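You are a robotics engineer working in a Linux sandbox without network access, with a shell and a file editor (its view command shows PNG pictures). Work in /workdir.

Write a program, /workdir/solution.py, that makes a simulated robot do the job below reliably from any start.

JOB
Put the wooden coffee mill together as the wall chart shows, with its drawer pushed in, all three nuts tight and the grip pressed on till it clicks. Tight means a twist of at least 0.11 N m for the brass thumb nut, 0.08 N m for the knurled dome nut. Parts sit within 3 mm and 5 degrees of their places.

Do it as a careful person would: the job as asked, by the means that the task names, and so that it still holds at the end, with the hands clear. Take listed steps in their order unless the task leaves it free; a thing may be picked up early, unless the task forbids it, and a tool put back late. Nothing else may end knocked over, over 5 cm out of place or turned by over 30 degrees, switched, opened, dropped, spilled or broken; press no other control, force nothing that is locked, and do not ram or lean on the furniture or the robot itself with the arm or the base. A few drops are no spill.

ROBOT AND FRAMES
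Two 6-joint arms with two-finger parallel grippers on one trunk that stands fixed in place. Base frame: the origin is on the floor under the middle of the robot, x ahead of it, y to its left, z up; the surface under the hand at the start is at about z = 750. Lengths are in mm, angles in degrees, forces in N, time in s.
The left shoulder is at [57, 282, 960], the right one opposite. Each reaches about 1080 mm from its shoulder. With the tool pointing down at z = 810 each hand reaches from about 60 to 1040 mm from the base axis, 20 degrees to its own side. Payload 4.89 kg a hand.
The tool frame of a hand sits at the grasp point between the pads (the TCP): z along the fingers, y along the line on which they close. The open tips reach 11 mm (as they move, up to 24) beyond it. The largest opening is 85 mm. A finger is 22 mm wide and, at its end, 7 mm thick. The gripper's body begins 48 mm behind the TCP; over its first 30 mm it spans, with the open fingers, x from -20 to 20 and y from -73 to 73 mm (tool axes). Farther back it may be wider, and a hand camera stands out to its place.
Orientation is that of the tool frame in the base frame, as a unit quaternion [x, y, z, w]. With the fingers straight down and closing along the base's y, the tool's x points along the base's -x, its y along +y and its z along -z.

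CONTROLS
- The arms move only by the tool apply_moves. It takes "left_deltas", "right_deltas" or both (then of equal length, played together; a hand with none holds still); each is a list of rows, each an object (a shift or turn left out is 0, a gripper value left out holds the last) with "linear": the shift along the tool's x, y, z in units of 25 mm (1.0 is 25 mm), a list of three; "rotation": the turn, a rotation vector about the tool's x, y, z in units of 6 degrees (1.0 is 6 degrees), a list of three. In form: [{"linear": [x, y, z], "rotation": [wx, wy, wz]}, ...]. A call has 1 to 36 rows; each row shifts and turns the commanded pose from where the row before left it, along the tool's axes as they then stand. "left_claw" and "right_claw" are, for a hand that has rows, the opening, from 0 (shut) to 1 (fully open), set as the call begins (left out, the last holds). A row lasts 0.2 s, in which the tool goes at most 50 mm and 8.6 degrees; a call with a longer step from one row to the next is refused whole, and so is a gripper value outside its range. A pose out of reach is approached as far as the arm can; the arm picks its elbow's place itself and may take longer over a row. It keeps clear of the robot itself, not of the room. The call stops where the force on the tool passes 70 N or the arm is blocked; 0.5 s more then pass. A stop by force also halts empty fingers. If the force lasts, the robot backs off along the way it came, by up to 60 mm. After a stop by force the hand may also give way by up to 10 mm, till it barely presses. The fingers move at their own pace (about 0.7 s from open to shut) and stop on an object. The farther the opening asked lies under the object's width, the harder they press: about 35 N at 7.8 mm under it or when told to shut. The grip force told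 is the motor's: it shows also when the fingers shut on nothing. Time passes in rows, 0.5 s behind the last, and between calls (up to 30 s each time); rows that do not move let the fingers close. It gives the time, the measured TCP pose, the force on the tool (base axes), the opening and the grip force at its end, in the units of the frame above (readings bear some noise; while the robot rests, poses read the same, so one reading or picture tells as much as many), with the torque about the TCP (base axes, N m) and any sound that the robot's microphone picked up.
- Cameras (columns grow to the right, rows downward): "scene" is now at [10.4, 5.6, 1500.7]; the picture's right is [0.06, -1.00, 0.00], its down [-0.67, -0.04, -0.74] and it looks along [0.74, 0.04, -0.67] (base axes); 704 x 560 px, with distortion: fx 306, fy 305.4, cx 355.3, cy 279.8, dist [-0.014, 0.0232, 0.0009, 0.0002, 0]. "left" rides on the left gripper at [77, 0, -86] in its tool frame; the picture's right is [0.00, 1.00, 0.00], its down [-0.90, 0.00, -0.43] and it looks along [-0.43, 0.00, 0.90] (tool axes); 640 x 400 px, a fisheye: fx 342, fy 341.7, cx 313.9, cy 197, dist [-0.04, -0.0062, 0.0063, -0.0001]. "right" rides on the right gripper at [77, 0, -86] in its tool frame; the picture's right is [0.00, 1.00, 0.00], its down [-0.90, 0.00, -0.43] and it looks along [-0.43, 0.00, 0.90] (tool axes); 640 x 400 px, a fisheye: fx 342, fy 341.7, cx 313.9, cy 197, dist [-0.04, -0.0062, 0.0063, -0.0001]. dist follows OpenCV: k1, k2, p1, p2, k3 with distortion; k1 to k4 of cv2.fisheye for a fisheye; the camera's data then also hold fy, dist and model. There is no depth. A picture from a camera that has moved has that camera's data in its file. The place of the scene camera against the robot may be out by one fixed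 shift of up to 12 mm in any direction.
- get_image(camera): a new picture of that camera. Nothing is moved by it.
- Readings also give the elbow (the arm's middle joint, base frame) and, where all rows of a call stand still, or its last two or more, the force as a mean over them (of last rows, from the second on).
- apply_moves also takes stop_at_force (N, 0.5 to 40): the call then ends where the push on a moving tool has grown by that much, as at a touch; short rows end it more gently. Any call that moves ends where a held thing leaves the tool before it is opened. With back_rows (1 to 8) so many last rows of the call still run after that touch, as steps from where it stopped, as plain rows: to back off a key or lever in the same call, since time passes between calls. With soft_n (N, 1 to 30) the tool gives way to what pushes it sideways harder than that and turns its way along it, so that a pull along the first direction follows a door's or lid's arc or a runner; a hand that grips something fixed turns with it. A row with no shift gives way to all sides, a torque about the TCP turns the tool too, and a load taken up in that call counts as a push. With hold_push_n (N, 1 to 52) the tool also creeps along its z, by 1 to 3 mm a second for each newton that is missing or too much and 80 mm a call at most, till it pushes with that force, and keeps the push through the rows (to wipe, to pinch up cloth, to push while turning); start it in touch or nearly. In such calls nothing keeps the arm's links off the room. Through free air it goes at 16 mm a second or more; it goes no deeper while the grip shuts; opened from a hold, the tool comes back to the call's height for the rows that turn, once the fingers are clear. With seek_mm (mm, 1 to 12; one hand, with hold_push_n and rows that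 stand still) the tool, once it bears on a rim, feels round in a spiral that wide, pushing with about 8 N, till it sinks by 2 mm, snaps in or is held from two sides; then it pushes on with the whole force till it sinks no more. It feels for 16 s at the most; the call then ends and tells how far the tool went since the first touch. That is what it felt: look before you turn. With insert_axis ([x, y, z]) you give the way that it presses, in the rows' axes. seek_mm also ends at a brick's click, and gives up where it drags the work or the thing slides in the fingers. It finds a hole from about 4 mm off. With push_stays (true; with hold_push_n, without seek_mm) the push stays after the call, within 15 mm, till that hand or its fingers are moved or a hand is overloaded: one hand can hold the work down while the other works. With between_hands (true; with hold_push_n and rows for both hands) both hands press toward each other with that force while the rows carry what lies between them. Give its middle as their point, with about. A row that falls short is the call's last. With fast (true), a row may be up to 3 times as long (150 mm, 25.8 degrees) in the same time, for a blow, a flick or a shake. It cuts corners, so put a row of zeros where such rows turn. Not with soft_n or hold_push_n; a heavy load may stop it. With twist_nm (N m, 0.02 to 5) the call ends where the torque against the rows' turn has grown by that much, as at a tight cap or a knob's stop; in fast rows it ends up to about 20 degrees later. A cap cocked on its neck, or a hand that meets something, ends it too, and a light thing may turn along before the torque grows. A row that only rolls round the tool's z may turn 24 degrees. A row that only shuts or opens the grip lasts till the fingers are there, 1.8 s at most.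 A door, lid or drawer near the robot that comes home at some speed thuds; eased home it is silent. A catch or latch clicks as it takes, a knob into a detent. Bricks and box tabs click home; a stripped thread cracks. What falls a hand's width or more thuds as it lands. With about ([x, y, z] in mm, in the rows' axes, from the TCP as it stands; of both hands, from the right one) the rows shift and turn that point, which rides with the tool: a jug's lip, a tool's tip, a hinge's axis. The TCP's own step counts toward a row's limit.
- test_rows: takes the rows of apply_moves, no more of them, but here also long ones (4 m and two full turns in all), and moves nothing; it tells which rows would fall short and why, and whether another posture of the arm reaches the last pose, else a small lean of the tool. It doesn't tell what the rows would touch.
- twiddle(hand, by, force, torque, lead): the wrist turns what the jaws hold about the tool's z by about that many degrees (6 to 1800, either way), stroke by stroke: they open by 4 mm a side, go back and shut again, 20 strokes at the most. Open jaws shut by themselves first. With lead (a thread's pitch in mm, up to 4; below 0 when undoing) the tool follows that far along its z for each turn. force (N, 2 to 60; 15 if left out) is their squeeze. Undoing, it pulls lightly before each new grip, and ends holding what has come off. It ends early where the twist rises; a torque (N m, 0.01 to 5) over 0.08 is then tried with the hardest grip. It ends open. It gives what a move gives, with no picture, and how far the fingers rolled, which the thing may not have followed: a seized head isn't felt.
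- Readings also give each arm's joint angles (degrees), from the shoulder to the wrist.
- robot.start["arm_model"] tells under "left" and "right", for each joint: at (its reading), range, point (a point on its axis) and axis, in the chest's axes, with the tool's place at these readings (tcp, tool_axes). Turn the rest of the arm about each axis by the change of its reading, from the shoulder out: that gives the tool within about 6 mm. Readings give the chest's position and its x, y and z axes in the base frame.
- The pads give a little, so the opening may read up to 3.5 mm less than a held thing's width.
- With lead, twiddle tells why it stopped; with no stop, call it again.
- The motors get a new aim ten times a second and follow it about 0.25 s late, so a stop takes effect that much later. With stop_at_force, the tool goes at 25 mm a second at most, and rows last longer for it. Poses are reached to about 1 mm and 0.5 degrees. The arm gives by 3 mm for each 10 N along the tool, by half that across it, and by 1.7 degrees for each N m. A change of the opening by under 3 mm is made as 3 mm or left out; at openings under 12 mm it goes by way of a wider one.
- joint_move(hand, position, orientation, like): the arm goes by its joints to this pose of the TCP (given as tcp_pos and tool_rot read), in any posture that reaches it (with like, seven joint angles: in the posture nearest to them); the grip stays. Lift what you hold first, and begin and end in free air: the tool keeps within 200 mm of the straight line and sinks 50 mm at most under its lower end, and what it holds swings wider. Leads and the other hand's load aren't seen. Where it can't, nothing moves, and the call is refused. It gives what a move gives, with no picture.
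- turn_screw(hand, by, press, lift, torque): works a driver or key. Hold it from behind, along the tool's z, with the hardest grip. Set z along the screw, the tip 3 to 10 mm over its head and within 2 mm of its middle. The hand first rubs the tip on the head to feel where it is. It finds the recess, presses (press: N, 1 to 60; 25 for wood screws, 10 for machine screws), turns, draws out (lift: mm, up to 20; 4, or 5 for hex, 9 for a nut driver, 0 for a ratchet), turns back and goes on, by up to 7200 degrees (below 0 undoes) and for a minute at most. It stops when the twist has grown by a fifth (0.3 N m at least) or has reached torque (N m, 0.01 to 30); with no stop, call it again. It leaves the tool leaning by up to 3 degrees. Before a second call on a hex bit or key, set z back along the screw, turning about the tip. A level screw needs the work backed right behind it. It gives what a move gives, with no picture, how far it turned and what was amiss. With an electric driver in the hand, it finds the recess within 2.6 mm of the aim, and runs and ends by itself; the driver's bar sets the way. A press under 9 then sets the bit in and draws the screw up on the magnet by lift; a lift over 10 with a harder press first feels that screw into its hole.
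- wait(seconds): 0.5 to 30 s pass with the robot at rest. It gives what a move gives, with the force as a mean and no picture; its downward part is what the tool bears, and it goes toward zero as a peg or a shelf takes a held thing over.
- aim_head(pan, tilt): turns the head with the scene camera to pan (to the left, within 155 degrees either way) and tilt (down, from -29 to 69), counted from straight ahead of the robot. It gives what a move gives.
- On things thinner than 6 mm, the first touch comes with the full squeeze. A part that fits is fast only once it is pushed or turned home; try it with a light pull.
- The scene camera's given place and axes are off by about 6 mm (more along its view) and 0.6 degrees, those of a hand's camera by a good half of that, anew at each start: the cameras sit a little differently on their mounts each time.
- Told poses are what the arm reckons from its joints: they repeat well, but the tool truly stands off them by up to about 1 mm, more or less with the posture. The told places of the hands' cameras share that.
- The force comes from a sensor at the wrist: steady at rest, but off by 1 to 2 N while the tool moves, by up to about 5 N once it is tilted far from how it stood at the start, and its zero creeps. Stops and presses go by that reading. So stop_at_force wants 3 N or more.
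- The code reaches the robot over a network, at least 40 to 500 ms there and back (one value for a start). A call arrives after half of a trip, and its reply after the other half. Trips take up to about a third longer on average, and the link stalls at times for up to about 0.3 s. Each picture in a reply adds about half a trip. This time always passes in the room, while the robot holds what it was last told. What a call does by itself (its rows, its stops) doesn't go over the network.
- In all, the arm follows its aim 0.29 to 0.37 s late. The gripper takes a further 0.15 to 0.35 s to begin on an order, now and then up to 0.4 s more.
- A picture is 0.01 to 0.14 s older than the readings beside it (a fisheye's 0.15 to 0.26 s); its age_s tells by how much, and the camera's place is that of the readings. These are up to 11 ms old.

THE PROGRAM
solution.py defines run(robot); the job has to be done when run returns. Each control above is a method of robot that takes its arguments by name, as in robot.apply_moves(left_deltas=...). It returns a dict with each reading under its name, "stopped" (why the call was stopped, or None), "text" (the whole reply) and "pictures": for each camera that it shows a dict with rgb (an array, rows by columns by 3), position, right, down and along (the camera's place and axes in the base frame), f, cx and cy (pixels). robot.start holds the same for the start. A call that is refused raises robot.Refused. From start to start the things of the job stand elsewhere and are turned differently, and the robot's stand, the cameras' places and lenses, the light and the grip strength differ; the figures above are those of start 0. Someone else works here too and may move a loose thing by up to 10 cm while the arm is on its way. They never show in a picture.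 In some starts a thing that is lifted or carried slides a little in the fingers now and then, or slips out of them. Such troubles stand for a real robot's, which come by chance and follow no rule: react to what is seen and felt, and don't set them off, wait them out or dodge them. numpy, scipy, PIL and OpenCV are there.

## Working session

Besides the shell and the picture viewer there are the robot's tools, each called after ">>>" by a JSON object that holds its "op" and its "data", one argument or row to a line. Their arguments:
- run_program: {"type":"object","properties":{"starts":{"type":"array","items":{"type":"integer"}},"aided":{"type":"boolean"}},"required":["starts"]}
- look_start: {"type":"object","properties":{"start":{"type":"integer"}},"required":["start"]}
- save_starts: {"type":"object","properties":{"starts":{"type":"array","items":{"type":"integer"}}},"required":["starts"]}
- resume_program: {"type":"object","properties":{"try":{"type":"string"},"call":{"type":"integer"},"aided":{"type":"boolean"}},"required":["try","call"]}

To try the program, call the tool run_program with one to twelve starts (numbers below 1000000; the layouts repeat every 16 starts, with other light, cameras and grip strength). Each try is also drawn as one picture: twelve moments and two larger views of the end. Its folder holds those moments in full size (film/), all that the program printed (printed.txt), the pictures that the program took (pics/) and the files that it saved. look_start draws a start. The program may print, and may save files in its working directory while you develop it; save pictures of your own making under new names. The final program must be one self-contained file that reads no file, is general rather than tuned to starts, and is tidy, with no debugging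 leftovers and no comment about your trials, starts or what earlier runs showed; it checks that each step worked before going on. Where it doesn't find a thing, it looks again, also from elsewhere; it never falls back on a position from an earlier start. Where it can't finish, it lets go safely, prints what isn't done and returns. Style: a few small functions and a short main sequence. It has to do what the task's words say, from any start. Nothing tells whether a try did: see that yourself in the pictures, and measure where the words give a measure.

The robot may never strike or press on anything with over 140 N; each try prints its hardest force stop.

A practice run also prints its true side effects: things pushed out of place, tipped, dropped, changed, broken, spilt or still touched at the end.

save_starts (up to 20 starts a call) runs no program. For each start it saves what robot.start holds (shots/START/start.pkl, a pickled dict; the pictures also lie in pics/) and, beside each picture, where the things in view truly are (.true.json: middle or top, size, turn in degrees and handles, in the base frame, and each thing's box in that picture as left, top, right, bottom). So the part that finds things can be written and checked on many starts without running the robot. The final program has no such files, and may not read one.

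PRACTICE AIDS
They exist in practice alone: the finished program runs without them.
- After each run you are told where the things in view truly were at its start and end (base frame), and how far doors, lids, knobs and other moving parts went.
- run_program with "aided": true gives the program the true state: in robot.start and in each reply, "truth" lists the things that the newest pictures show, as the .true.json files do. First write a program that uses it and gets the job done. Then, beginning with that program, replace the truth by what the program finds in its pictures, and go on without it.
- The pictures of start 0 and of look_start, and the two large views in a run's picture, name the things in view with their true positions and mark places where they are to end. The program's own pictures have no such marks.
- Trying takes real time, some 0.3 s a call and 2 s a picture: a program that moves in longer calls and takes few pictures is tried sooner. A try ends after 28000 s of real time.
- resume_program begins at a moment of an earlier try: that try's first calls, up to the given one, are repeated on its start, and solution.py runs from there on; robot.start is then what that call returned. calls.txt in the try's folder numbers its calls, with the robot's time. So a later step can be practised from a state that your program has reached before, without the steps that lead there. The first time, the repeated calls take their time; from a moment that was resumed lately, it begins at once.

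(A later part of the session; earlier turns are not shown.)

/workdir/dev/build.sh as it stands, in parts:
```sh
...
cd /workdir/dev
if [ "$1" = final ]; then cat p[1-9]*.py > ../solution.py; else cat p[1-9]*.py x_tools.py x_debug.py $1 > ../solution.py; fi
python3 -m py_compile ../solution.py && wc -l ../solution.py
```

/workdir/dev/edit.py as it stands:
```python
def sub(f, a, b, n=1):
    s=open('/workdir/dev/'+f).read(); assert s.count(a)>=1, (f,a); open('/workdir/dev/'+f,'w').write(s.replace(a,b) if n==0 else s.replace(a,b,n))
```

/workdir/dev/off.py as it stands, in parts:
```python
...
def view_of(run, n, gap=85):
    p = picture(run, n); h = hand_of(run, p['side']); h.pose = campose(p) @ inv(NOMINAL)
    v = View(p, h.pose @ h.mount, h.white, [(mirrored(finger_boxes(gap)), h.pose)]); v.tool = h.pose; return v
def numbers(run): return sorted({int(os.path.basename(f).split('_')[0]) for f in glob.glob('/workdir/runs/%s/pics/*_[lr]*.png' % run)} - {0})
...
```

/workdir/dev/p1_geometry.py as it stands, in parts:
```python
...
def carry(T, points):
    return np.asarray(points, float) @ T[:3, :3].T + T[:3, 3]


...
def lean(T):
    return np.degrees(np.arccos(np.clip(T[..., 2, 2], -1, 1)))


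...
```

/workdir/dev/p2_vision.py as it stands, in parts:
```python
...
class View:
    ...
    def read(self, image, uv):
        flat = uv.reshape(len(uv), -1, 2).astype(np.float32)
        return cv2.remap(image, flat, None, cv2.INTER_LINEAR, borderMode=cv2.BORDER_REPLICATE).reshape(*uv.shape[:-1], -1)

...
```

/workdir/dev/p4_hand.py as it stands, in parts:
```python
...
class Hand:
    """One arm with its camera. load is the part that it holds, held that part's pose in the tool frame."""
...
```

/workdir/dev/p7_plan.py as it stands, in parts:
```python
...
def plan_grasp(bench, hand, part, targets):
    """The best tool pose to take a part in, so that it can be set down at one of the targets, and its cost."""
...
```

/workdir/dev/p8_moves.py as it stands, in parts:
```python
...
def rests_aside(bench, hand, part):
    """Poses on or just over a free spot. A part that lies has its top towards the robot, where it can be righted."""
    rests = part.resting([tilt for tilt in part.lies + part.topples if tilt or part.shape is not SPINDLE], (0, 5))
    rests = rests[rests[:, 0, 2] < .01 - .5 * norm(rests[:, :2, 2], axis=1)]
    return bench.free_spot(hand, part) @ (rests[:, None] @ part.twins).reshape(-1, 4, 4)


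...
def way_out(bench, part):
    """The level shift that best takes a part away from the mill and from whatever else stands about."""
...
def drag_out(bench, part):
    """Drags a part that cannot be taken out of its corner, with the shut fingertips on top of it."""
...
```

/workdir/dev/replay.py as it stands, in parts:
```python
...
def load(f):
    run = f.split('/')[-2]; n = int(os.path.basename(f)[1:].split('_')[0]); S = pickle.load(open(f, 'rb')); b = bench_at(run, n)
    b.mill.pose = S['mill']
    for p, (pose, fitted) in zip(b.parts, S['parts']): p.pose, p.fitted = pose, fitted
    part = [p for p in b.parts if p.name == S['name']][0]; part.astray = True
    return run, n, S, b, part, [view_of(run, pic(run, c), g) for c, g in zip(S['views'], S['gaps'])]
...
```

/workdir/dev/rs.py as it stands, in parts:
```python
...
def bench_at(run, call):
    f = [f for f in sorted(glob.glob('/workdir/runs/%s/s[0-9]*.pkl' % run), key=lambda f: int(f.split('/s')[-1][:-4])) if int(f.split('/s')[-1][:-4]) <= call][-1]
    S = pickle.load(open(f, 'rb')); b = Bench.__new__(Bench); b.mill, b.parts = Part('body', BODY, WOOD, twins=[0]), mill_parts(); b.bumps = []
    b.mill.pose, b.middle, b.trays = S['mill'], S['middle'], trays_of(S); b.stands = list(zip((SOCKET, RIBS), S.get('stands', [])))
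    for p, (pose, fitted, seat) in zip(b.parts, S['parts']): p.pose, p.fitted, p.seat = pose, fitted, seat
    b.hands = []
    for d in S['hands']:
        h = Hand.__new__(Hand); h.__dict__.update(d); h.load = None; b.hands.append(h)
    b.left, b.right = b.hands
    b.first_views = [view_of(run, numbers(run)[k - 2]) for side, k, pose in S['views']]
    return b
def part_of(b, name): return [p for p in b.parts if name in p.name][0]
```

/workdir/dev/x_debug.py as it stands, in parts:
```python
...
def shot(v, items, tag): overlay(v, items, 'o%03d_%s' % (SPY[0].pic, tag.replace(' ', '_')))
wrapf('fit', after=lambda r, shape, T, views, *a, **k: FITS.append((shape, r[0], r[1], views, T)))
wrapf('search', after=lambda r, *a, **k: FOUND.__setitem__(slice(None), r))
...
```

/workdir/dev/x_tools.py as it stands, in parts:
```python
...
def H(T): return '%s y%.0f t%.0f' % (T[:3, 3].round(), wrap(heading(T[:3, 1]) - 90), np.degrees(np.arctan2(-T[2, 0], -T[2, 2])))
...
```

```bash
cd /workdir/dev; python3 - <<'E'
exec(open('/workdir/dev/edit.py').read())
sub('rs.py', "    b.first_views = [view_of(run, numbers(run)[k - 2]) for side, k, pose in S['views']]\n", """    if numbers(run): b.first_views = [view_of(run, numbers(run)[k - 2]) for side, k, pose in S['views']]
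    else:
        class Bare:
            painted = lambda *a: None
            pick = lambda s, im, p: np.ones(p.shape[:-1])
        b.first_views = [Bare()]
""")
sub('x_debug.py', "FITS.append((shape, r[0], r[1], views, T)))", "(FITS.append((shape, r[0], r[1], None, T)), FITS.__delitem__(slice(4, -4))))")
E
cat > /tmp/d2.py <<'E'
exec(open('/workdir/dev/rs.py').read())
def state(run, n):
    S = pickle.load(open(glob.glob('/workdir/runs/%s/f%03d_*.pkl' % (run, n))[0], 'rb')); b = bench_at(run, n); b.mill.pose = S['mill']
    for p, (pose, fitted) in zip(b.parts, S['parts']): p.pose, p.fitted = pose, fitted
    return b, [p for p in b.parts if p.name == S['name']][0]
DRAG = []
park = lambda *a: None
def travel(bench, hand, goal, *a): hand.aim = goal; DRAG.append((hand.side, H(goal)))
Hand.move = lambda *a, **k: False
if __name__ == '__main__':
  for run, n in (('032_start305', 751), ('032_start305', 1102), ('032_start303', 168), ('032_start301', 149), ('032_start305', 440), ('032_start301', 1097), ('032_start301', 453)):
    try: b, part = state(run, n)
    except IndexError: print(run, n, 'none'); continue
    was = part.pose; t0 = time.time()
    print(run, n, part.name, (carry(was, part.shape.middle) - b.mill.pose[:3, 3]).round(), 'lean %.0f' % lean(was), [round(plan_grasp(b, h, part, rests_aside(b, h, part))[1]) if np.isfinite(plan_grasp(b, h, part, rests_aside(b, h, part))[1]) else 'inf' for h in b.hands], end=' ')
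    if 'way_out' in globals(): print('way', way_out(b, part)[:2, 3], end=' ')
    DRAG.clear(); t0 = time.time(); drag_out(b, part); print(DRAG, (part.pose - was)[:2, 3], '%.1fs' % (time.time() - t0))
E
python3 /tmp/d2.py
```

```text
032_start305 751 spacer [ 35. -74.   6.] lean 0 ['inf', 'inf'] way [-25.   0.] [] [0. 0.] 0.2s
032_start305 1102 grip [  74. -101.   17.] lean 90 ['inf', 'inf'] way [ 12.9 -48.3] [] [0. 0.] 0.1s
032_start303 168 grinding ring [89. -2.  9.] lean 175 ['inf', 'inf'] way [75.  0.] [] [0. 0.] 0.1s
032_start301 149 spindle [  47. -111.   15.] lean 96 ['inf', 27] way [ 25.  -43.3] [('left', '[733. -35. 823.] y-90 t0')] [ 25.  -43.3] 0.2s
032_start305 440 bridge [102.  96.  13.] lean 45 ['inf', 'inf'] way [ 53. -53.] [('left', '[840.  64. 812.] y-30 t12')] [ 53. -53.] 0.1s
032_start301 1097 grip [  68. -198.   20.] lean 180 [40, 34] way [ 17.7 -17.7] [('right', '[ 758. -130.  825.] y45 t0')] [ 17.7 -17.7] 0.2s
032_start301 453 none
```

```bash
cd /workdir; ls; ls dev; wc -l dev/p*.py; free -g; nproc
```

```text
__pycache__
dev
lay.py
pics
runs
shots
solution.py
start0
build.sh
d0.py
d2.py
drops.py
edit.py
lg.sh
mc.py
mock.py
mont.py
off.py
old
p1_geometry.py
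p2_vision.py
p3_parts.py
p4_hand.py
p5_search.py
p6_bench.py
p7_plan.py
p8_moves.py
p9_job.py
plant.py
replay.py
resume.txt
rs.py
runs.txt
sv.py
sv2.py
t1.py
t2.py
x_debug.py
x_drop.py
x_exp.py
x_fall.py
x_resume.py
x_tools.py
  166 dev/p1_geometry.py
  173 dev/p2_vision.py
   83 dev/p3_parts.py
  142 dev/p4_hand.py
  116 dev/p5_search.py
  117 dev/p6_bench.py
  106 dev/p7_plan.py
  284 dev/p8_moves.py
  338 dev/p9_job.py
   48 dev/plant.py
 1573 total
               total        used        free      shared  buff/cache   available
Mem:               3           0           3           0           0           3
Swap:              0           0           0
2
```

```bash
cd /workdir/dev; cat p1_geometry.py p2_vision.py
```

```text
from contextlib import suppress
from itertools import product

import cv2
import numpy as np
from scipy.spatial.transform import Rotation

# ---------------------------------------------------------------- poses (4 x 4, mm and degrees)

X, Y, Z = np.eye(3)


def shift(x=0., y=0., z=0.):
    T = np.eye(4)
    T[:3, 3] = x, y, z
    return T


def turn(x=0., y=0., z=0.):
    T = np.eye(4)
    T[:3, :3] = Rotation.from_rotvec([x, y, z], degrees=True).as_matrix()
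    return T


def carry(T, points):
    return np.asarray(points, float) @ T[:3, :3].T + T[:3, 3]


def rotvec(T):
    return Rotation.from_matrix(T[:3, :3]).as_rotvec(degrees=True)


def heading(v):
    return np.degrees(np.arctan2(v[1], v[0]))


def lean(T):
    return np.degrees(np.arccos(np.clip(T[..., 2, 2], -1, 1)))


def wrap(angle, period=360):
    return (angle + period / 2) % period - period / 2


def unit(v):
    return v / (np.linalg.norm(v, axis=-1, keepdims=True) + 1e-9)


inv, norm = np.linalg.inv, np.linalg.norm

# ---------------------------------------------------------------- solids


def line(a, b, step):
    """Points on a straight edge, each with its direction."""
    a, b = np.asarray(a, float), np.asarray(b, float)
    n = max(1, int(norm(b - a) / step))
    return np.hstack([a + np.outer((np.arange(n) + .5) / n, b - a), np.tile(unit(b - a), (n, 1))])


def circle(x, y, z, r, step):
    a = np.linspace(0, 2 * np.pi, max(10, int(2 * np.pi * r / step)), endpoint=False)
    c, s = np.cos(a), np.sin(a)
    return np.column_stack([x + r * c, y + r * s, z + 0 * a, -s, c, 0 * a])


class Box:
    """A block between two corners, with upright bores (x, y, radius)."""

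    def __init__(self, lo, hi, bores=(), place=np.eye(4)):
        self.lo, self.hi, self.bores, self.place = np.minimum(lo, hi), np.maximum(lo, hi), bores, place
        self.hull = carry(place, [[x, y, z] for x in (lo[0], hi[0]) for y in (lo[1], hi[1]) for z in (lo[2], hi[2])])
        self.back = inv(place)

    def holds(self, P):
        inside = ((P > self.lo + .1) & (P < self.hi - .1)).all(-1)
        for x, y, r in self.bores:
            inside &= np.hypot(P[..., 0] - x, P[..., 1] - y) > r + .1
        return inside

    def edges(self, eye, step):
        corners = carry(self.back, self.hull)
        found = [line(corners[i], corners[i + d], step) for d in (1, 2, 4) for i in range(8) if not i & d]
        return np.vstack(found + [circle(x, y, self.hi[2], r, step / 2) for x, y, r in self.bores])


class Lathe:
    """A closed outline of (radius, height) corners, turned about the z axis."""

    def __init__(self, outline, place=np.eye(4)):
        self.outline, self.place, self.back = np.array(outline, float), place, inv(place)
        self.hull = carry(place, np.vstack([circle(0, 0, z, r, r / 4)[:, :3] for r, z in outline if r]))
        self.low = self.outline[:, 1].min() - 1
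        cells = np.round((self.outline - [0, self.low]) * 10).astype(np.int32)
        section = cv2.fillPoly(np.zeros(cells.max(0)[::-1] + 10, np.uint8), [cells], 1)
        self.section = cv2.erode(section, np.ones((5, 5), np.uint8)).astype(bool)

    def holds(self, P):
        rows, columns = self.section.shape
        return self.section[np.clip((P[..., 2] - self.low) * 10 + .5, 0, rows - 1).astype(int),
                            np.minimum(np.hypot(P[..., 0], P[..., 1]) * 10 + .5, columns - 1).astype(int)]

    def edges(self, eye, step):
        """The sharp rims, and the outline of everything else."""
        found, sides = [], unit(np.roll(self.outline, -1, 0) - self.outline)
        for (r, z), before, after in zip(self.outline, np.roll(sides, 1, 0), sides):
            if r:
                rim = circle(0, 0, z, r, step)
                sight = np.column_stack([rim[:, :2] @ eye[:2] / r - r, eye[2] - rim[:, 2]])
                grazed = (sight @ [before[1], -before[0]]) * (sight @ [after[1], -after[0]]) < 0
                found.append(rim[grazed | (before @ after < .83)])
        for (r0, z0), (r1, z1) in zip(self.outline, self.outline[1:]):
            if z1 > z0 + 1 and r0 and r1:
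                graze = (r0 + (r1 - r0) / (z1 - z0) * (eye[2] - z0)) / (np.hypot(eye[0], eye[1]) + 1e-9)
                for a in np.arctan2(eye[1], eye[0]) + np.arccos(np.clip(graze, -1, 1)) * np.array([-1, 1]):
                    c, s = np.cos(a), np.sin(a)
                    found += [line([r0 * c, r0 * s, z0], [r1 * c, r1 * s, z1], step * .7)] * int(abs(graze) < 1)
        return np.vstack(found)


def tube(r, z0, z1, bore=0., place=np.eye(4)):
    return Lathe([(bore, z0), (r, z0), (r, z1), (bore, z1)], place)


class Shape:
    def __init__(self, *pieces):
        self.pieces = pieces
        self.hull = np.vstack([p.hull for p in pieces])
        self.middle = (self.hull.min(0) + self.hull.max(0)) / 2
        self.radius = norm(self.hull - self.middle, axis=1).max()
        scatter = np.random.default_rng(0).uniform(self.hull.min(0), self.hull.max(0), (600, 3))
        self.core = scatter[self.holds(scatter)][:40]

    def holds(self, points):
        return np.any([p.holds(carry(p.back, points)) for p in self.pieces], 0)

    def bottom(self, T):
        return carry(T, self.hull)[:, 2].min()

    def top(self, T):
        return carry(T, self.hull)[:, 2].max()

    def hides(self, points, eye):
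        """Which of the points cannot be seen from the eye (both in the shape's frame)."""
        way = unit(eye - points)
        near = ((self.middle - points) * way).sum(1)
        chord = self.radius ** 2 + near ** 2 - ((self.middle - points) ** 2).sum(1)
        maybe = (chord > 0) & (near + self.radius > 0)
        start = np.maximum(near[maybe] - np.sqrt(chord[maybe]), 0)
        end = np.minimum(near[maybe] + np.sqrt(chord[maybe]), norm(eye - points[maybe], axis=1))
        t = start[:, None] + np.outer(end - start, np.linspace(0, 1, 20 + int(self.radius * .6)) ** 1.6)
        probes = points[maybe, None] + t[..., None] * way[maybe, None]
        hidden = np.zeros(len(points), bool)
        hidden[maybe] = self.holds(probes).any(1)
        return hidden

    def edges(self, T, eye, others=(), step=None):
        """The edge points (own frame) and their directions that show from the eye, past other (shape, pose)s."""
        own_eye, found = carry(inv(T), eye), []
        for p in self.pieces:
            e = p.edges(carry(p.back, own_eye), step or 1.2 + self.radius / 25)
            found.append(np.hstack([carry(p.place, e[:, :3]), e[:, 3:] @ p.place[:3, :3].T]))
        e = np.vstack(found)
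        for shape, pose in ((self, T), *others):
            e = e[~shape.hides(carry(inv(pose) @ T, e[:, :3]), carry(inv(pose), eye))]
        return e[:, :3], e[:, 3:]

# ---------------------------------------------------------------- pictures

# Against the table's colour: log(red / green) and log(green / blue), their spreads, least and most brightness.
WOOD, COPPER, BRASS = (.39, .53, .14, .27, .03, 9), (.65, .68, .33, .28, .03, 9), (.27, 1., .11, .3, .03, 9)
BLACK, STEEL, WHITE = (.03, .08, .16, .2, -1, .3), (-.01, .07, .09, .11, .13, 9), (.01, .08, .06, .09, .5, 9)
GREEN, BARE = (-.1, .24, .11, .11, .03, 9), (0, .01, .06, .06, .3, 9)


class View:
    """A hand camera's picture, with the camera's pose and what stands in its way."""

    def __init__(self, picture, pose, white, blockers=()):
        self.pose, self.eye, self.blockers = pose, pose[:3, 3], list(blockers)
        self.focal, self.centre = np.array([picture['f'], picture['fy']]), np.array([picture['cx'], picture['cy']])
        self.dist = np.r_[picture['dist'][::-1], 1]
        self.colour = cv2.GaussianBlur(picture['rgb'].astype(np.float32), (0, 0), .8) / white.astype(np.float32)
        self.tone = np.sqrt(self.colour + .04)
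        self.size = np.array(self.colour.shape[1::-1])
        gx, gy = (cv2.Sobel(self.tone, -1, *d, scale=1 / 8) for d in ((1, 0), (0, 1)))
        self.noise = max(np.percentile(np.hypot(norm(gx, axis=2), norm(gy, axis=2)), 25), .0015)
        across = [norm(gx * np.cos(a) + gy * np.sin(a), axis=2) for a in np.arange(12) * np.pi / 12]
        ridges = [across[k] - 1.2 * across[k - 6] - .7 * cv2.GaussianBlur(across[k], (0, 0), 4) for k in range(12)]
        self.edginess = [(255 * self.strength(ridge)).astype(np.uint8) for ridge in ridges]
        self.spread = {}

    def strength(self, gradient):
        return np.clip((gradient - self.noise) / (.012 + 2 * self.noise), 0, 1)

    def project(self, points):
        q = (points - self.eye) @ self.pose[:3, :3]
        r = np.hypot(q[..., 0], q[..., 1]) + 1e-9
        angle = np.arctan2(r, q[..., 2])
        return self.centre + self.focal * q[..., :2] * (angle * np.polyval(self.dist, angle ** 2) / r)[..., None]

    def shows(self, uv, margin=4):
        return (uv > margin).all(-1) & (uv < self.size - margin).all(-1) & (norm(uv - self.centre, axis=-1) < 335)

    def read(self, image, uv):
        flat = uv.reshape(len(uv), -1, 2).astype(np.float32)
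        return cv2.remap(image, flat, None, cv2.INTER_LINEAR, borderMode=cv2.BORDER_REPLICATE).reshape(*uv.shape[:-1], -1)

    def cover(self, things, level=0.):
        """Which pixels the (shape, pose)s cover, with those of their pieces that rise above a level."""
        mask = np.zeros(self.colour.shape[:2], np.uint8)
        for shape, T in things:
            for piece in shape.pieces:
                corners = carry(T, piece.hull)
                if corners[:, 2].max() > level and ((corners - self.eye) @ self.pose[:3, 2]).min() > 0:
                    cv2.fillConvexPoly(mask, cv2.convexHull(self.project(corners).round().astype(np.int32)), 1)
        return mask

    def painted(self, paint, others=(), level=0.):
        """How much each pixel looks like a paint; not a number where something known is in the way."""
        red, green, blue = np.moveaxis(np.log(self.colour + .03), 2, 0)
        a, b, a_spread, b_spread, least, most = paint
        like = np.exp(-(((red - green - a) / a_spread) ** 2 + ((green - blue - b) / b_spread) ** 2) ** 2 / 2)
        like *= np.clip(np.minimum(self.colour[..., 1] - least, most - self.colour[..., 1]) / .08 + .5, 0, 1)
        like[cv2.dilate(self.cover([*self.blockers, *others], level), np.ones((3, 3))) > 0] = np.nan
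        return like.astype(np.float32)

    def pick(self, image, points):
        """The image's values where the points show; not a number where they do not."""
        uv = self.project(points)
        u, v = np.moveaxis(np.clip(uv + .5, 0, self.size - 1).astype(int), -1, 0)
        return np.where(self.shows(uv), image[v, u], np.nan)

    def outline(self, shape, T, others=(), step=None):
        """Edge points of a shape that should show: own coordinates, pixels and normals in the picture."""
        points, ways = shape.edges(T, self.eye, (*self.blockers, *others), step)
        uv = self.project(carry(T, points))
        normals = unit(self.project(carry(T, points + .1 * ways)) - uv)[:, ::-1] * [1, -1]
        keep = self.shows(uv)
        return points[keep], uv[keep], normals[keep]

    def support(self, uv, normals, slack):
        """Mean edge strength under outlines (..., n, 2), each point allowed to be off by slack pixels."""
        if slack not in self.spread:
            kernel = cv2.getStructuringElement(cv2.MORPH_ELLIPSE, (2 * slack + 1,) * 2)
            self.spread[slack] = np.stack([cv2.GaussianBlur(cv2.dilate(e, kernel), (0, 0), .3 + slack / 2)
                                           for e in self.edginess])
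        way = np.round(np.arctan2(normals[..., 1], normals[..., 0]) * 12 / np.pi).astype(int) % 12
        u, v = np.moveaxis(np.clip(uv + .5, 0, self.size - 1).astype(int), -1, 0)
        return self.spread[slack][way, v, u].mean(-1) / 255

    def snap(self, uv, normals, reach):
        """How far along its normal each point has to go to lie on an edge, and how clear that edge is."""
        offsets = np.arange(-reach - .75, reach + .8, .25)
        across = uv[:, None] + offsets[:, None] * normals[:, None]
        tone = sum(self.read(self.tone, across + k * normals[:, None, ::-1] * [1, -1]) for k in (-1, 0, 1)) / 3
        slope, offsets = norm(tone[:, 4:] - tone[:, :-4], axis=2), offsets[2:-2]
        peak = (slope[:, 1:-1] >= slope[:, :-2]) & (slope[:, 1:-1] >= slope[:, 2:])
        merit = peak * np.sqrt(slope[:, 1:-1]) * np.exp(-.7 * (offsets[1:-1] / reach) ** 2)
        rows, best = np.arange(len(uv)), merit.argmax(1)
        return offsets[best + 1], self.strength(slope[rows, best + 1]) * peak[rows, best]


def nudge(T, q, frame):
    """The pose T after a shift q[:3] and a turn q[3:] in the given frame."""
    return frame @ shift(*q[:3]) @ turn(*q[3:]) @ inv(frame) @ T


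def fit(shape, T, views, give, axes=np.eye(4), pivot=None, others=(), expected=None, reaches=(5, 3, 2, 1.5)):
    """Pulls a pose onto the edges in the views; returns it and the share of its edges that were seen.

    give: how far the pose may differ from the expected one, along and about the axes (0 holds it)."""
    expected, give = T if expected is None else expected, np.array(give, float)
    frame = axes.copy()
    frame[:3, 3] = carry(expected, shape.middle if pivot is None else pivot)
    off = inv(frame) @ T @ inv(expected) @ frame
    q, free = np.r_[off[:3, 3], rotvec(off)], np.flatnonzero(give)
    for reach in reaches:
        seen = [(view, *view.outline(shape, nudge(expected, q, frame), others)) for view in views]
        seen = [(view, points, uv, normals, *view.snap(uv, normals, reach)) for view, points, uv, normals in seen
                if len(points) > 5]
        if not seen:
            return T, 0.

        def misses(q):
            pose = nudge(expected, q, frame)
            return np.concatenate([((view.project(carry(pose, points)) - uv) * normals).sum(1) - gone
                                   for view, points, uv, normals, gone, _ in seen])

        clear = np.concatenate([s[5] for s in seen])
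        miss = misses(q)
        slopes = np.column_stack([(misses(q + .01 * np.eye(6)[k]) - miss) / .01 * give[k] for k in free])
        step = np.zeros(len(free))
        for scale in (1, .5, .3, .3, .3):
            weight = clear / (1 + ((miss + slopes @ step) / (scale * reach)) ** 2) ** 2 * min(1, 150 / len(clear))
            step = -np.linalg.solve(slopes.T * weight @ slopes + np.eye(len(free)),
                                    slopes.T * weight @ miss + q[free] / give[free])
        q[free] += step * give[free]
    return nudge(expected, q, frame), float(np.mean(clear * np.exp(-((miss + slopes @ step) / 1.2) ** 2)))


def grid(*axes):
    return np.stack(np.meshgrid(*axes, indexing='ij'), -1).reshape(-1, len(axes))


def span(half, step):
    return np.arange(-int(half / step), int(half / step) + 1) * step


def all_round(radius, count):
    return [radius * turn(z=360 * k / count)[:2, 0] for k in range(count)]


def best_shift(shape, T, views, shifts, slack, others=()):
    """The best supported among shifted copies of a pose, and its support."""
    total, count = np.zeros(len(shifts)), 0
    for view in views:
        points, _, normals = view.outline(shape, T, others, 1.5 + shape.radius / 12)
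        if len(points) > 5:
            total += view.support(view.project(carry(T, points) + shifts[:, None]), normals, slack) * len(points)
            count += len(points)
    return shift(*shifts[total.argmax()]) @ T, total.max() / max(count, 1)


def best_place(shape, T, views, half, turns, others=()):
    """The best supported pose within half a width of T, turned about the upright by one of the angles."""
    middle = shift(*carry(T, shape.middle))
    shifts = grid(*[span(half, max(1., half / 12))] * 2, [0])
    return max((best_shift(shape, nudge(T, [0, 0, 0, 0, 0, a], middle), views, shifts, 2, others) for a in turns),
               key=lambda one: one[1])[0]


def best_lean(shape, T, views, others):
    """The best supported among the poses that lean from a resting one, or lie on top of something."""
    middle, ground = shift(*carry(T, shape.middle)), shape.bottom(T)
    leaning = [nudge(T, [0, 0, 0, x, y, 0], middle) for x, y in [(0, 0), *all_round(10, 6), *all_round(22, 10)]]
    poses = [shift(z=ground + lift - shape.bottom(T)) @ T for T in leaning for lift in (0, 8)]
    shifts = grid(span(10, 1.5), span(10, 1.5), [0])
    return max((best_shift(shape, T, views, shifts, 2, others) for T in poses), key=lambda one: one[1])[0]
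```

```bash
cd /workdir/dev; cat p3_parts.py p4_hand.py
```

```text
# ---------------------------------------------------------------- the mill and its parts (origin: middle of the underside)

TABLE, TRAY, RIM, PLATE = 750., 754., 762., 835.7
POST = 49.

BODY = Shape(Box([-60, -60, 78], [60, 60, 85.7], [(0, 0, 21.7)]), Box([-60.5, -60.5, 2], [60.5, 60.5, 11]),
             Box([-55, 44.5, 11], [55, 55, 78]), Box([-55, -44.5, 11], [55, -55, 78]),
             Box([-55, -44.5, 48], [-44, 44.5, 78]), Box([44, -44.5, 11], [55, 44.5, 78]),
             tube(3, 85, 140, place=shift(y=POST)), tube(3, 85, 140, place=shift(y=-POST)))
DRAWER = Shape(Box([-8, -46.75, 0], [0, 46.75, 38.5]), Box([0, 37.5, 0], [92.5, 42.6, 34.5]),
               Box([0, -37.5, 0], [92.5, -42.6, 34.5]), Box([87.5, -37.5, 0], [92.5, 37.5, 34.5]),
               Box([0, -37.5, 0], [87.5, 37.5, 4]),
               Lathe([(0, 0), (3.5, 0), (3.5, 11), (7.5, 12), (7.5, 19), (0, 19)], shift(-8, 0, 19.3) @ turn(y=-90)))
SPINDLE = Shape(Lathe([(0, 0), (4, 0), (4, 13), (15.75, 13), (15.75, 15), (7.75, 37), (0, 37)]), tube(6, 36, 79),
                tube(4, 78, 119))
RING = Shape(Lathe([(17, 0), (21, 0), (21, 12), (27, 12), (27, 21), (15, 21), (10.75, 14)]))
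HOPPER = Shape(Lathe([(28, 0), (30, 0), (30, 13), (39.75, 26.5), (39.75, 38), (37.5, 38), (37.5, 27.5), (23.75, 12.75),
                      (16.5, 12.75), (16.5, 10.5), (28, 10.5)]))
BRIDGE = Shape(Box([-59.5, -11, 0], [59.5, 11, 8], [(0, 0, 6.1), (POST, 0, 3.2), (-POST, 0, 3.2)]))
THUMB_NUT = Shape(Lathe([(3, 0), (7, 0), (7, 5), (10.3, 5), (10.3, 14), (3, 14)]))
SPACER = Shape(tube(8, 0, 12, 4.3))
WHEEL = Shape(tube(14.7, 0, 8.7, 4.1))
CRANK = Shape(tube(10, 0, 8.7, 4.1), Box([8, -5.75, 0], [62, 5.75, 8.25]), tube(8.75, 0, 8.7, place=shift(68)),
              tube(3.5, 8.7, 22, place=shift(68)))
DOME_NUT = Shape(Lathe([(0, 0), (10.7, 0), (10.7, 12.5), (9, 16), (6.5, 18.7), (3, 20), (0, 20)]))
GRIP = Shape(Lathe([(4, 0), (9, 0), (9, 10), (13.3, 17.3), (13.3, 26.8), (9.75, 30.5), (5, 33), (0, 33), (0, 14), (4, 14)]))
RIBS = Shape(Box([-38, -12, -7], [-32, 12, 0]), Box([32, -12, -7], [38, 12, 0]))
SOCKET = Shape(tube(7.5, 0, 13, 4.2))


class Part:
    """A loose part, and where it is: by itself (pose), on the mill (fitted, in the mill's frame) or neither.

    seat: its place on the mill; snug, proud: how far above that its close fit begins, and it may be let go.
    band, width, spots: the heights between which it is held, its width there, and where that is (x, y, drawback).
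    lies: the tilts at which it can rest, the usual one first; topples: those from which it falls upright when let go.
    twins: the turns that leave it the same; stand: how high it may be propped up in its tray."""

    def __init__(self, name, shape, paint, seat=None, snug=0, band=None, width=0, lies=(0,), topples=(),
                 twins=range(0, 360, 15), spots=((0, 0, 0),), proud=0., pitch=0., stand=0):
        self.name, self.shape, self.paint, self.seat, self.snug, self.proud = name, shape, paint, seat, snug, proud
        self.band, self.width, self.spots, self.pitch = band, width, spots, pitch
        self.lies, self.topples, self.stand = lies, topples, stand
        self.twins, self.round = np.array([turn(z=a) for a in twins]), len(twins) > 2
        self.pose, self.fitted, self.astray = None, None, False

    def resting(self, tilts, lifts=(0,)):
        """Its poses at these tilts on the ground, with its middle over the origin."""
        found = []
        for tilt, lift in product(tilts, lifts):
            T = turn(y=tilt) @ shift(*-self.shape.middle)
            T = shift(z=lift - self.shape.bottom(T)) @ T
            step = 360 if self.round and tilt % 180 == 0 else 20 if self.round and self.shape.radius < 50 else 10
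            found += [turn(z=yaw) @ T for yaw in range(0, 360 if self.round else 360 // len(self.twins), step)]
        return np.array(found)

    def give(self, T):
        """How far a guess at its pose may be corrected."""
        if 5 < lean(T) < 175:
            return [4, 4, 1, 6, 6, 8]
        return [4, 4, 0, 0, 0, 0 if self.round else 8]


def mill_parts():
    """The parts in the order of the wall chart."""
    def thumb_nut(side, y):
        return Part(side + ' thumb nut', THUMB_NUT, BRASS, shift(0, y, 132), 8, (5, 14), 20.6, (0, 180, 90, 57),
                    proud=5.5, pitch=1.)

    return [Part('drawer', DRAWER, WOOD, shift(-54.5, 0, 11), 0, (20, 34.5), 5, twins=[0], spots=[(25, -40, 0), (25, 40, 0)]),
            Part('spindle', SPINDLE, STEEL, shift(z=54), 13, (58, 79), 12, (0, 96.5)),
            Part('grinding ring', RING, STEEL, shift(z=74), 12, (12, 21), 54, (0, 180, 90, 63.5), (78,), proud=2.5),
            Part('hopper', HOPPER, COPPER, shift(z=86), 10, (26.5, 38), 79.5, (0, 180, 70)),
            Part('bridge', BRIDGE, BLACK, shift(z=124) @ turn(z=-90), 17, (0, 8), 22, twins=[0, 180], stand=7,
                 spots=[(0, 0, 0), (-14, 0, 4), (14, 0, 4), (-26, 0, 7), (26, 0, 7)]),
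            thumb_nut('left', POST), thumb_nut('right', -POST),
            Part('spacer', SPACER, WHITE, shift(z=134), 39, (0, 12), 16, (0, 90), (35,)),
            Part('setting wheel', WHEEL, STEEL, shift(z=146), 27, (0, 8.7), 29.4, (0, 90), (45,)),
            Part('crank', CRANK, BLACK, shift(z=155) @ turn(z=-15), 18, (0, 8.25), 11.5, (0, 190), (-65,), [0],
                 spots=[(24, 0, 0), (36, 0, 1), (46, 0, 6)]),
            Part('dome nut', DOME_NUT, STEEL, shift(z=164), 10, (0, 12.5), 21.4, (0, 90), proud=8.7, pitch=1.25),
            Part('grip', GRIP, WOOD, None, 14, (17.3, 26.8), 26.6, (90, 76, 0, 180), proud=8.)]

# ---------------------------------------------------------------- the hands

DOWN = turn(y=180)
OPEN = 85.


def tool(yaw, tilt=0., roll=0.):
    """Fingers down, tilted towards the heading yaw; the camera rides on the other side."""
    return turn(z=yaw) @ turn(y=-tilt) @ turn(x=roll) @ DOWN


def fingertip(gap):
    """How far the fingers reach beyond the TCP."""
    return np.sqrt(57 ** 2 - (gap / 2 - 5.7) ** 2) - 32.7


def mirrored(boxes):
    return Shape(*[Box(np.multiply(lo, [1, s, 1]), np.multiply(hi, [1, s, 1])) for lo, hi in boxes for s in (-1, 1)])


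def finger_boxes(gap):
    g, tip = gap / 2, fingertip(gap)
    return [([-11, g, tip - 40], [11, g + 7.5, tip]), ([-13, g + 5, tip - 50], [13, g + 14, tip - 18]),
            ([-20, g, tip - 62], [20, g + 34, tip - 38])]


class PadEdges(Shape):
    """The edges of the open pads that the hand's own camera sees."""

    def __init__(self):
        self.middle, self.radius = np.zeros(3), 50
        ends = [((-11, 42.55, -24.5), (-11, 42.55, 9)), ((-9, 42.55, 11), (9, 42.55, 11)), ((11, 43.7, -24.5), (11, 43.7, 9)),
                ((11, 50.05, -24.5), (11, 50.05, 1)), ((11, 44.55, -26.5), (11, 48.55, -26.5))]
        self.lines = np.vstack([line(*np.multiply(pair, [1, s, 1]), 1.) for pair in ends for s in (-1, 1)])

    def edges(self, T, eye, others=(), step=None):
        return self.lines[:, :3], self.lines[:, 3:]


def between(a, b, pace):
    """Poses from a to b, one for each row. The yaw never passes the back, where the wrist would run out."""
    ends = [np.r_[T[:3, 3], Rotation.from_matrix((T @ DOWN)[:3, :3]).as_euler('ZYX', degrees=True)] for T in (a, b)]
    way = ends[1] - ends[0]
    n = int(max(norm(way[:3]) / pace, norm(way[3:]) / min(7.5, pace))) + 1
    return [shift(*q[:3]) @ tool(q[3], -q[4], q[5]) for q in ends[0] + np.outer(np.arange(1, n + 1) / n, way)]


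class Mishap(Exception):
    """A step went wrong in a way that another try may mend."""


class Hand:
    """One arm with its camera. load is the part that it holds, held that part's pose in the tool frame."""

    def __init__(self, robot, side):
        self.robot, self.side, self.outward = robot, side, 1 if side == 'left' else -1
        self.load, self.held, self.heard = None, None, ''
        self.note(robot.start)
        self.aim = self.home = self.pose
        self.calibrate(robot.start['pictures'][side])

    def note(self, reply):
        self.pose = shift(*reply[self.side + '_tcp_pos'])
        self.pose[:3, :3] = Rotation.from_quat(reply[self.side + '_tool_rot']).as_matrix()
        self.gap, self.force = reply[self.side + '_finger_gap'], np.array(reply[self.side + '_force'])
        self.heard += ' '.join(line for line in reply['text'].splitlines() if 'heard' in line)
        return reply

    def calibrate(self, picture):
        """Finds how the camera really sits on the hand from where the open pads show."""
        told = shift(*picture['position'])
        told[:3, :3] = Rotation.from_matrix(np.column_stack([picture[k] for k in ('right', 'down', 'along')])).as_matrix()
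        told = inv(self.pose) @ told
        ahead = picture['rgb'][:200, 120:520].reshape(-1, 3)
        self.white = np.median(ahead[ahead.min(1) > np.percentile(ahead.min(1), 40)], 0)
        pads, views = PadEdges(), [View(picture, told, self.white)]
        T, _ = best_shift(pads, np.eye(4), views, grid(span(8, 1), span(8, 1), span(16, 1.5)) @ told[:3, :3].T, 2)
        T, _ = fit(pads, T, views, [4, 4, 6, .3, .3, .3], told, told[:3, 3], expected=np.eye(4))
        self.mount = inv(T) @ told

    def look(self):
        picture = self.robot.get_image(camera=self.side)['pictures'][self.side]
        return View(picture, self.pose @ self.mount, self.white, [(mirrored(finger_boxes(self.gap)), self.pose)])

    def stretch(self, T):
        """How far the arm has to stretch for a pose, as a share of its length."""
        x, y, z = np.moveaxis(T[..., :3, 3] - 242 * T[..., :3, 2] - [60, 420 * self.outward, 960], -1, 0)
        out = np.sqrt(np.maximum(x ** 2 + y ** 2 - 134 ** 2, 0))
        bearing = np.arctan2(y, x) + self.outward * np.arctan2(134, out)
        pitch = np.arctan2(T[..., 0, 2] * np.cos(bearing) + T[..., 1, 2] * np.sin(bearing), -T[..., 2, 2])
        return np.hypot(out - 100 * np.cos(pitch), z - 100 * np.sin(pitch)) / 817

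    def within_reach(self, T):
        """The pose, drawn in towards the shoulder as far as need be."""
        while self.stretch(T) > .985:
            T = shift(*5 * unit([60, 420 * self.outward, 960] - T[:3, 3])) @ T
        return T

    def move(self, *goals, pace=45., gap=None, **options):
        """Goes through the poses; tells whether the hand got to the last one unhindered."""
        path = [self.aim]
        for goal in goals:
            path += between(path[-1], goal, pace)
        if gap is not None:
            options[self.side + '_claw'] = float(np.clip(gap / OPEN, 0, 1))
        for first in range(0, len(path) - 1, 36):
            piece = path[first:first + 37]
            steps = [inv(a) @ b for a, b in zip(piece, piece[1:])]
            options[self.side + '_deltas'] = [{'linear': (s[:3, 3] / 25).tolist(), 'rotation': (rotvec(s) / 6).tolist()}
                                              for s in steps]
            self.reply = self.note(self.robot.apply_moves(**options))
            self.aim = min(piece, key=lambda T: norm((T - self.pose)[:3, 3])) if self.reply['stopped'] else piece[-1]
            short = (self.pose - self.aim)[:3, 3]
            if norm(short) > .7:
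                self.aim = shift(*short) @ self.aim
            if norm(rotvec(inv(self.aim) @ self.pose)) > 1.5:
                self.aim = self.pose
            if self.load and self.gap < self.load.width - min(4.5, self.load.width / 2):
                part = self.give_up_load()
                raise Mishap(f'the {part.name} slipped out of the fingers')
            if self.reply['stopped'] or norm(short) > 8:
                return False
        return True

    def fingers(self, gap):
        self.move(self.aim, gap=gap)

    def twiddle(self, **options):
        """Turns what is between the fingers, then rolls the open hand back to where it began; returns the report."""
        before = self.reply[self.side + '_joint angles'][-1]
        reply = self.note(self.robot.twiddle(hand=self.side, **options))
        back = (reply[self.side + '_joint angles'][-1] - before) * self.outward
        rows = [{'rotation': [0, 0, back / 6 / (abs(back) // 20 + 1)]}] * int(abs(back) // 20 + 1)
        self.reply = self.note(self.robot.apply_moves(**{self.side + '_deltas': rows}))
        self.aim = self.pose
        return reply['text']

    def give_up_load(self):
        part, self.load = self.load, None
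        part.pose = self.pose @ self.held
        return part
```

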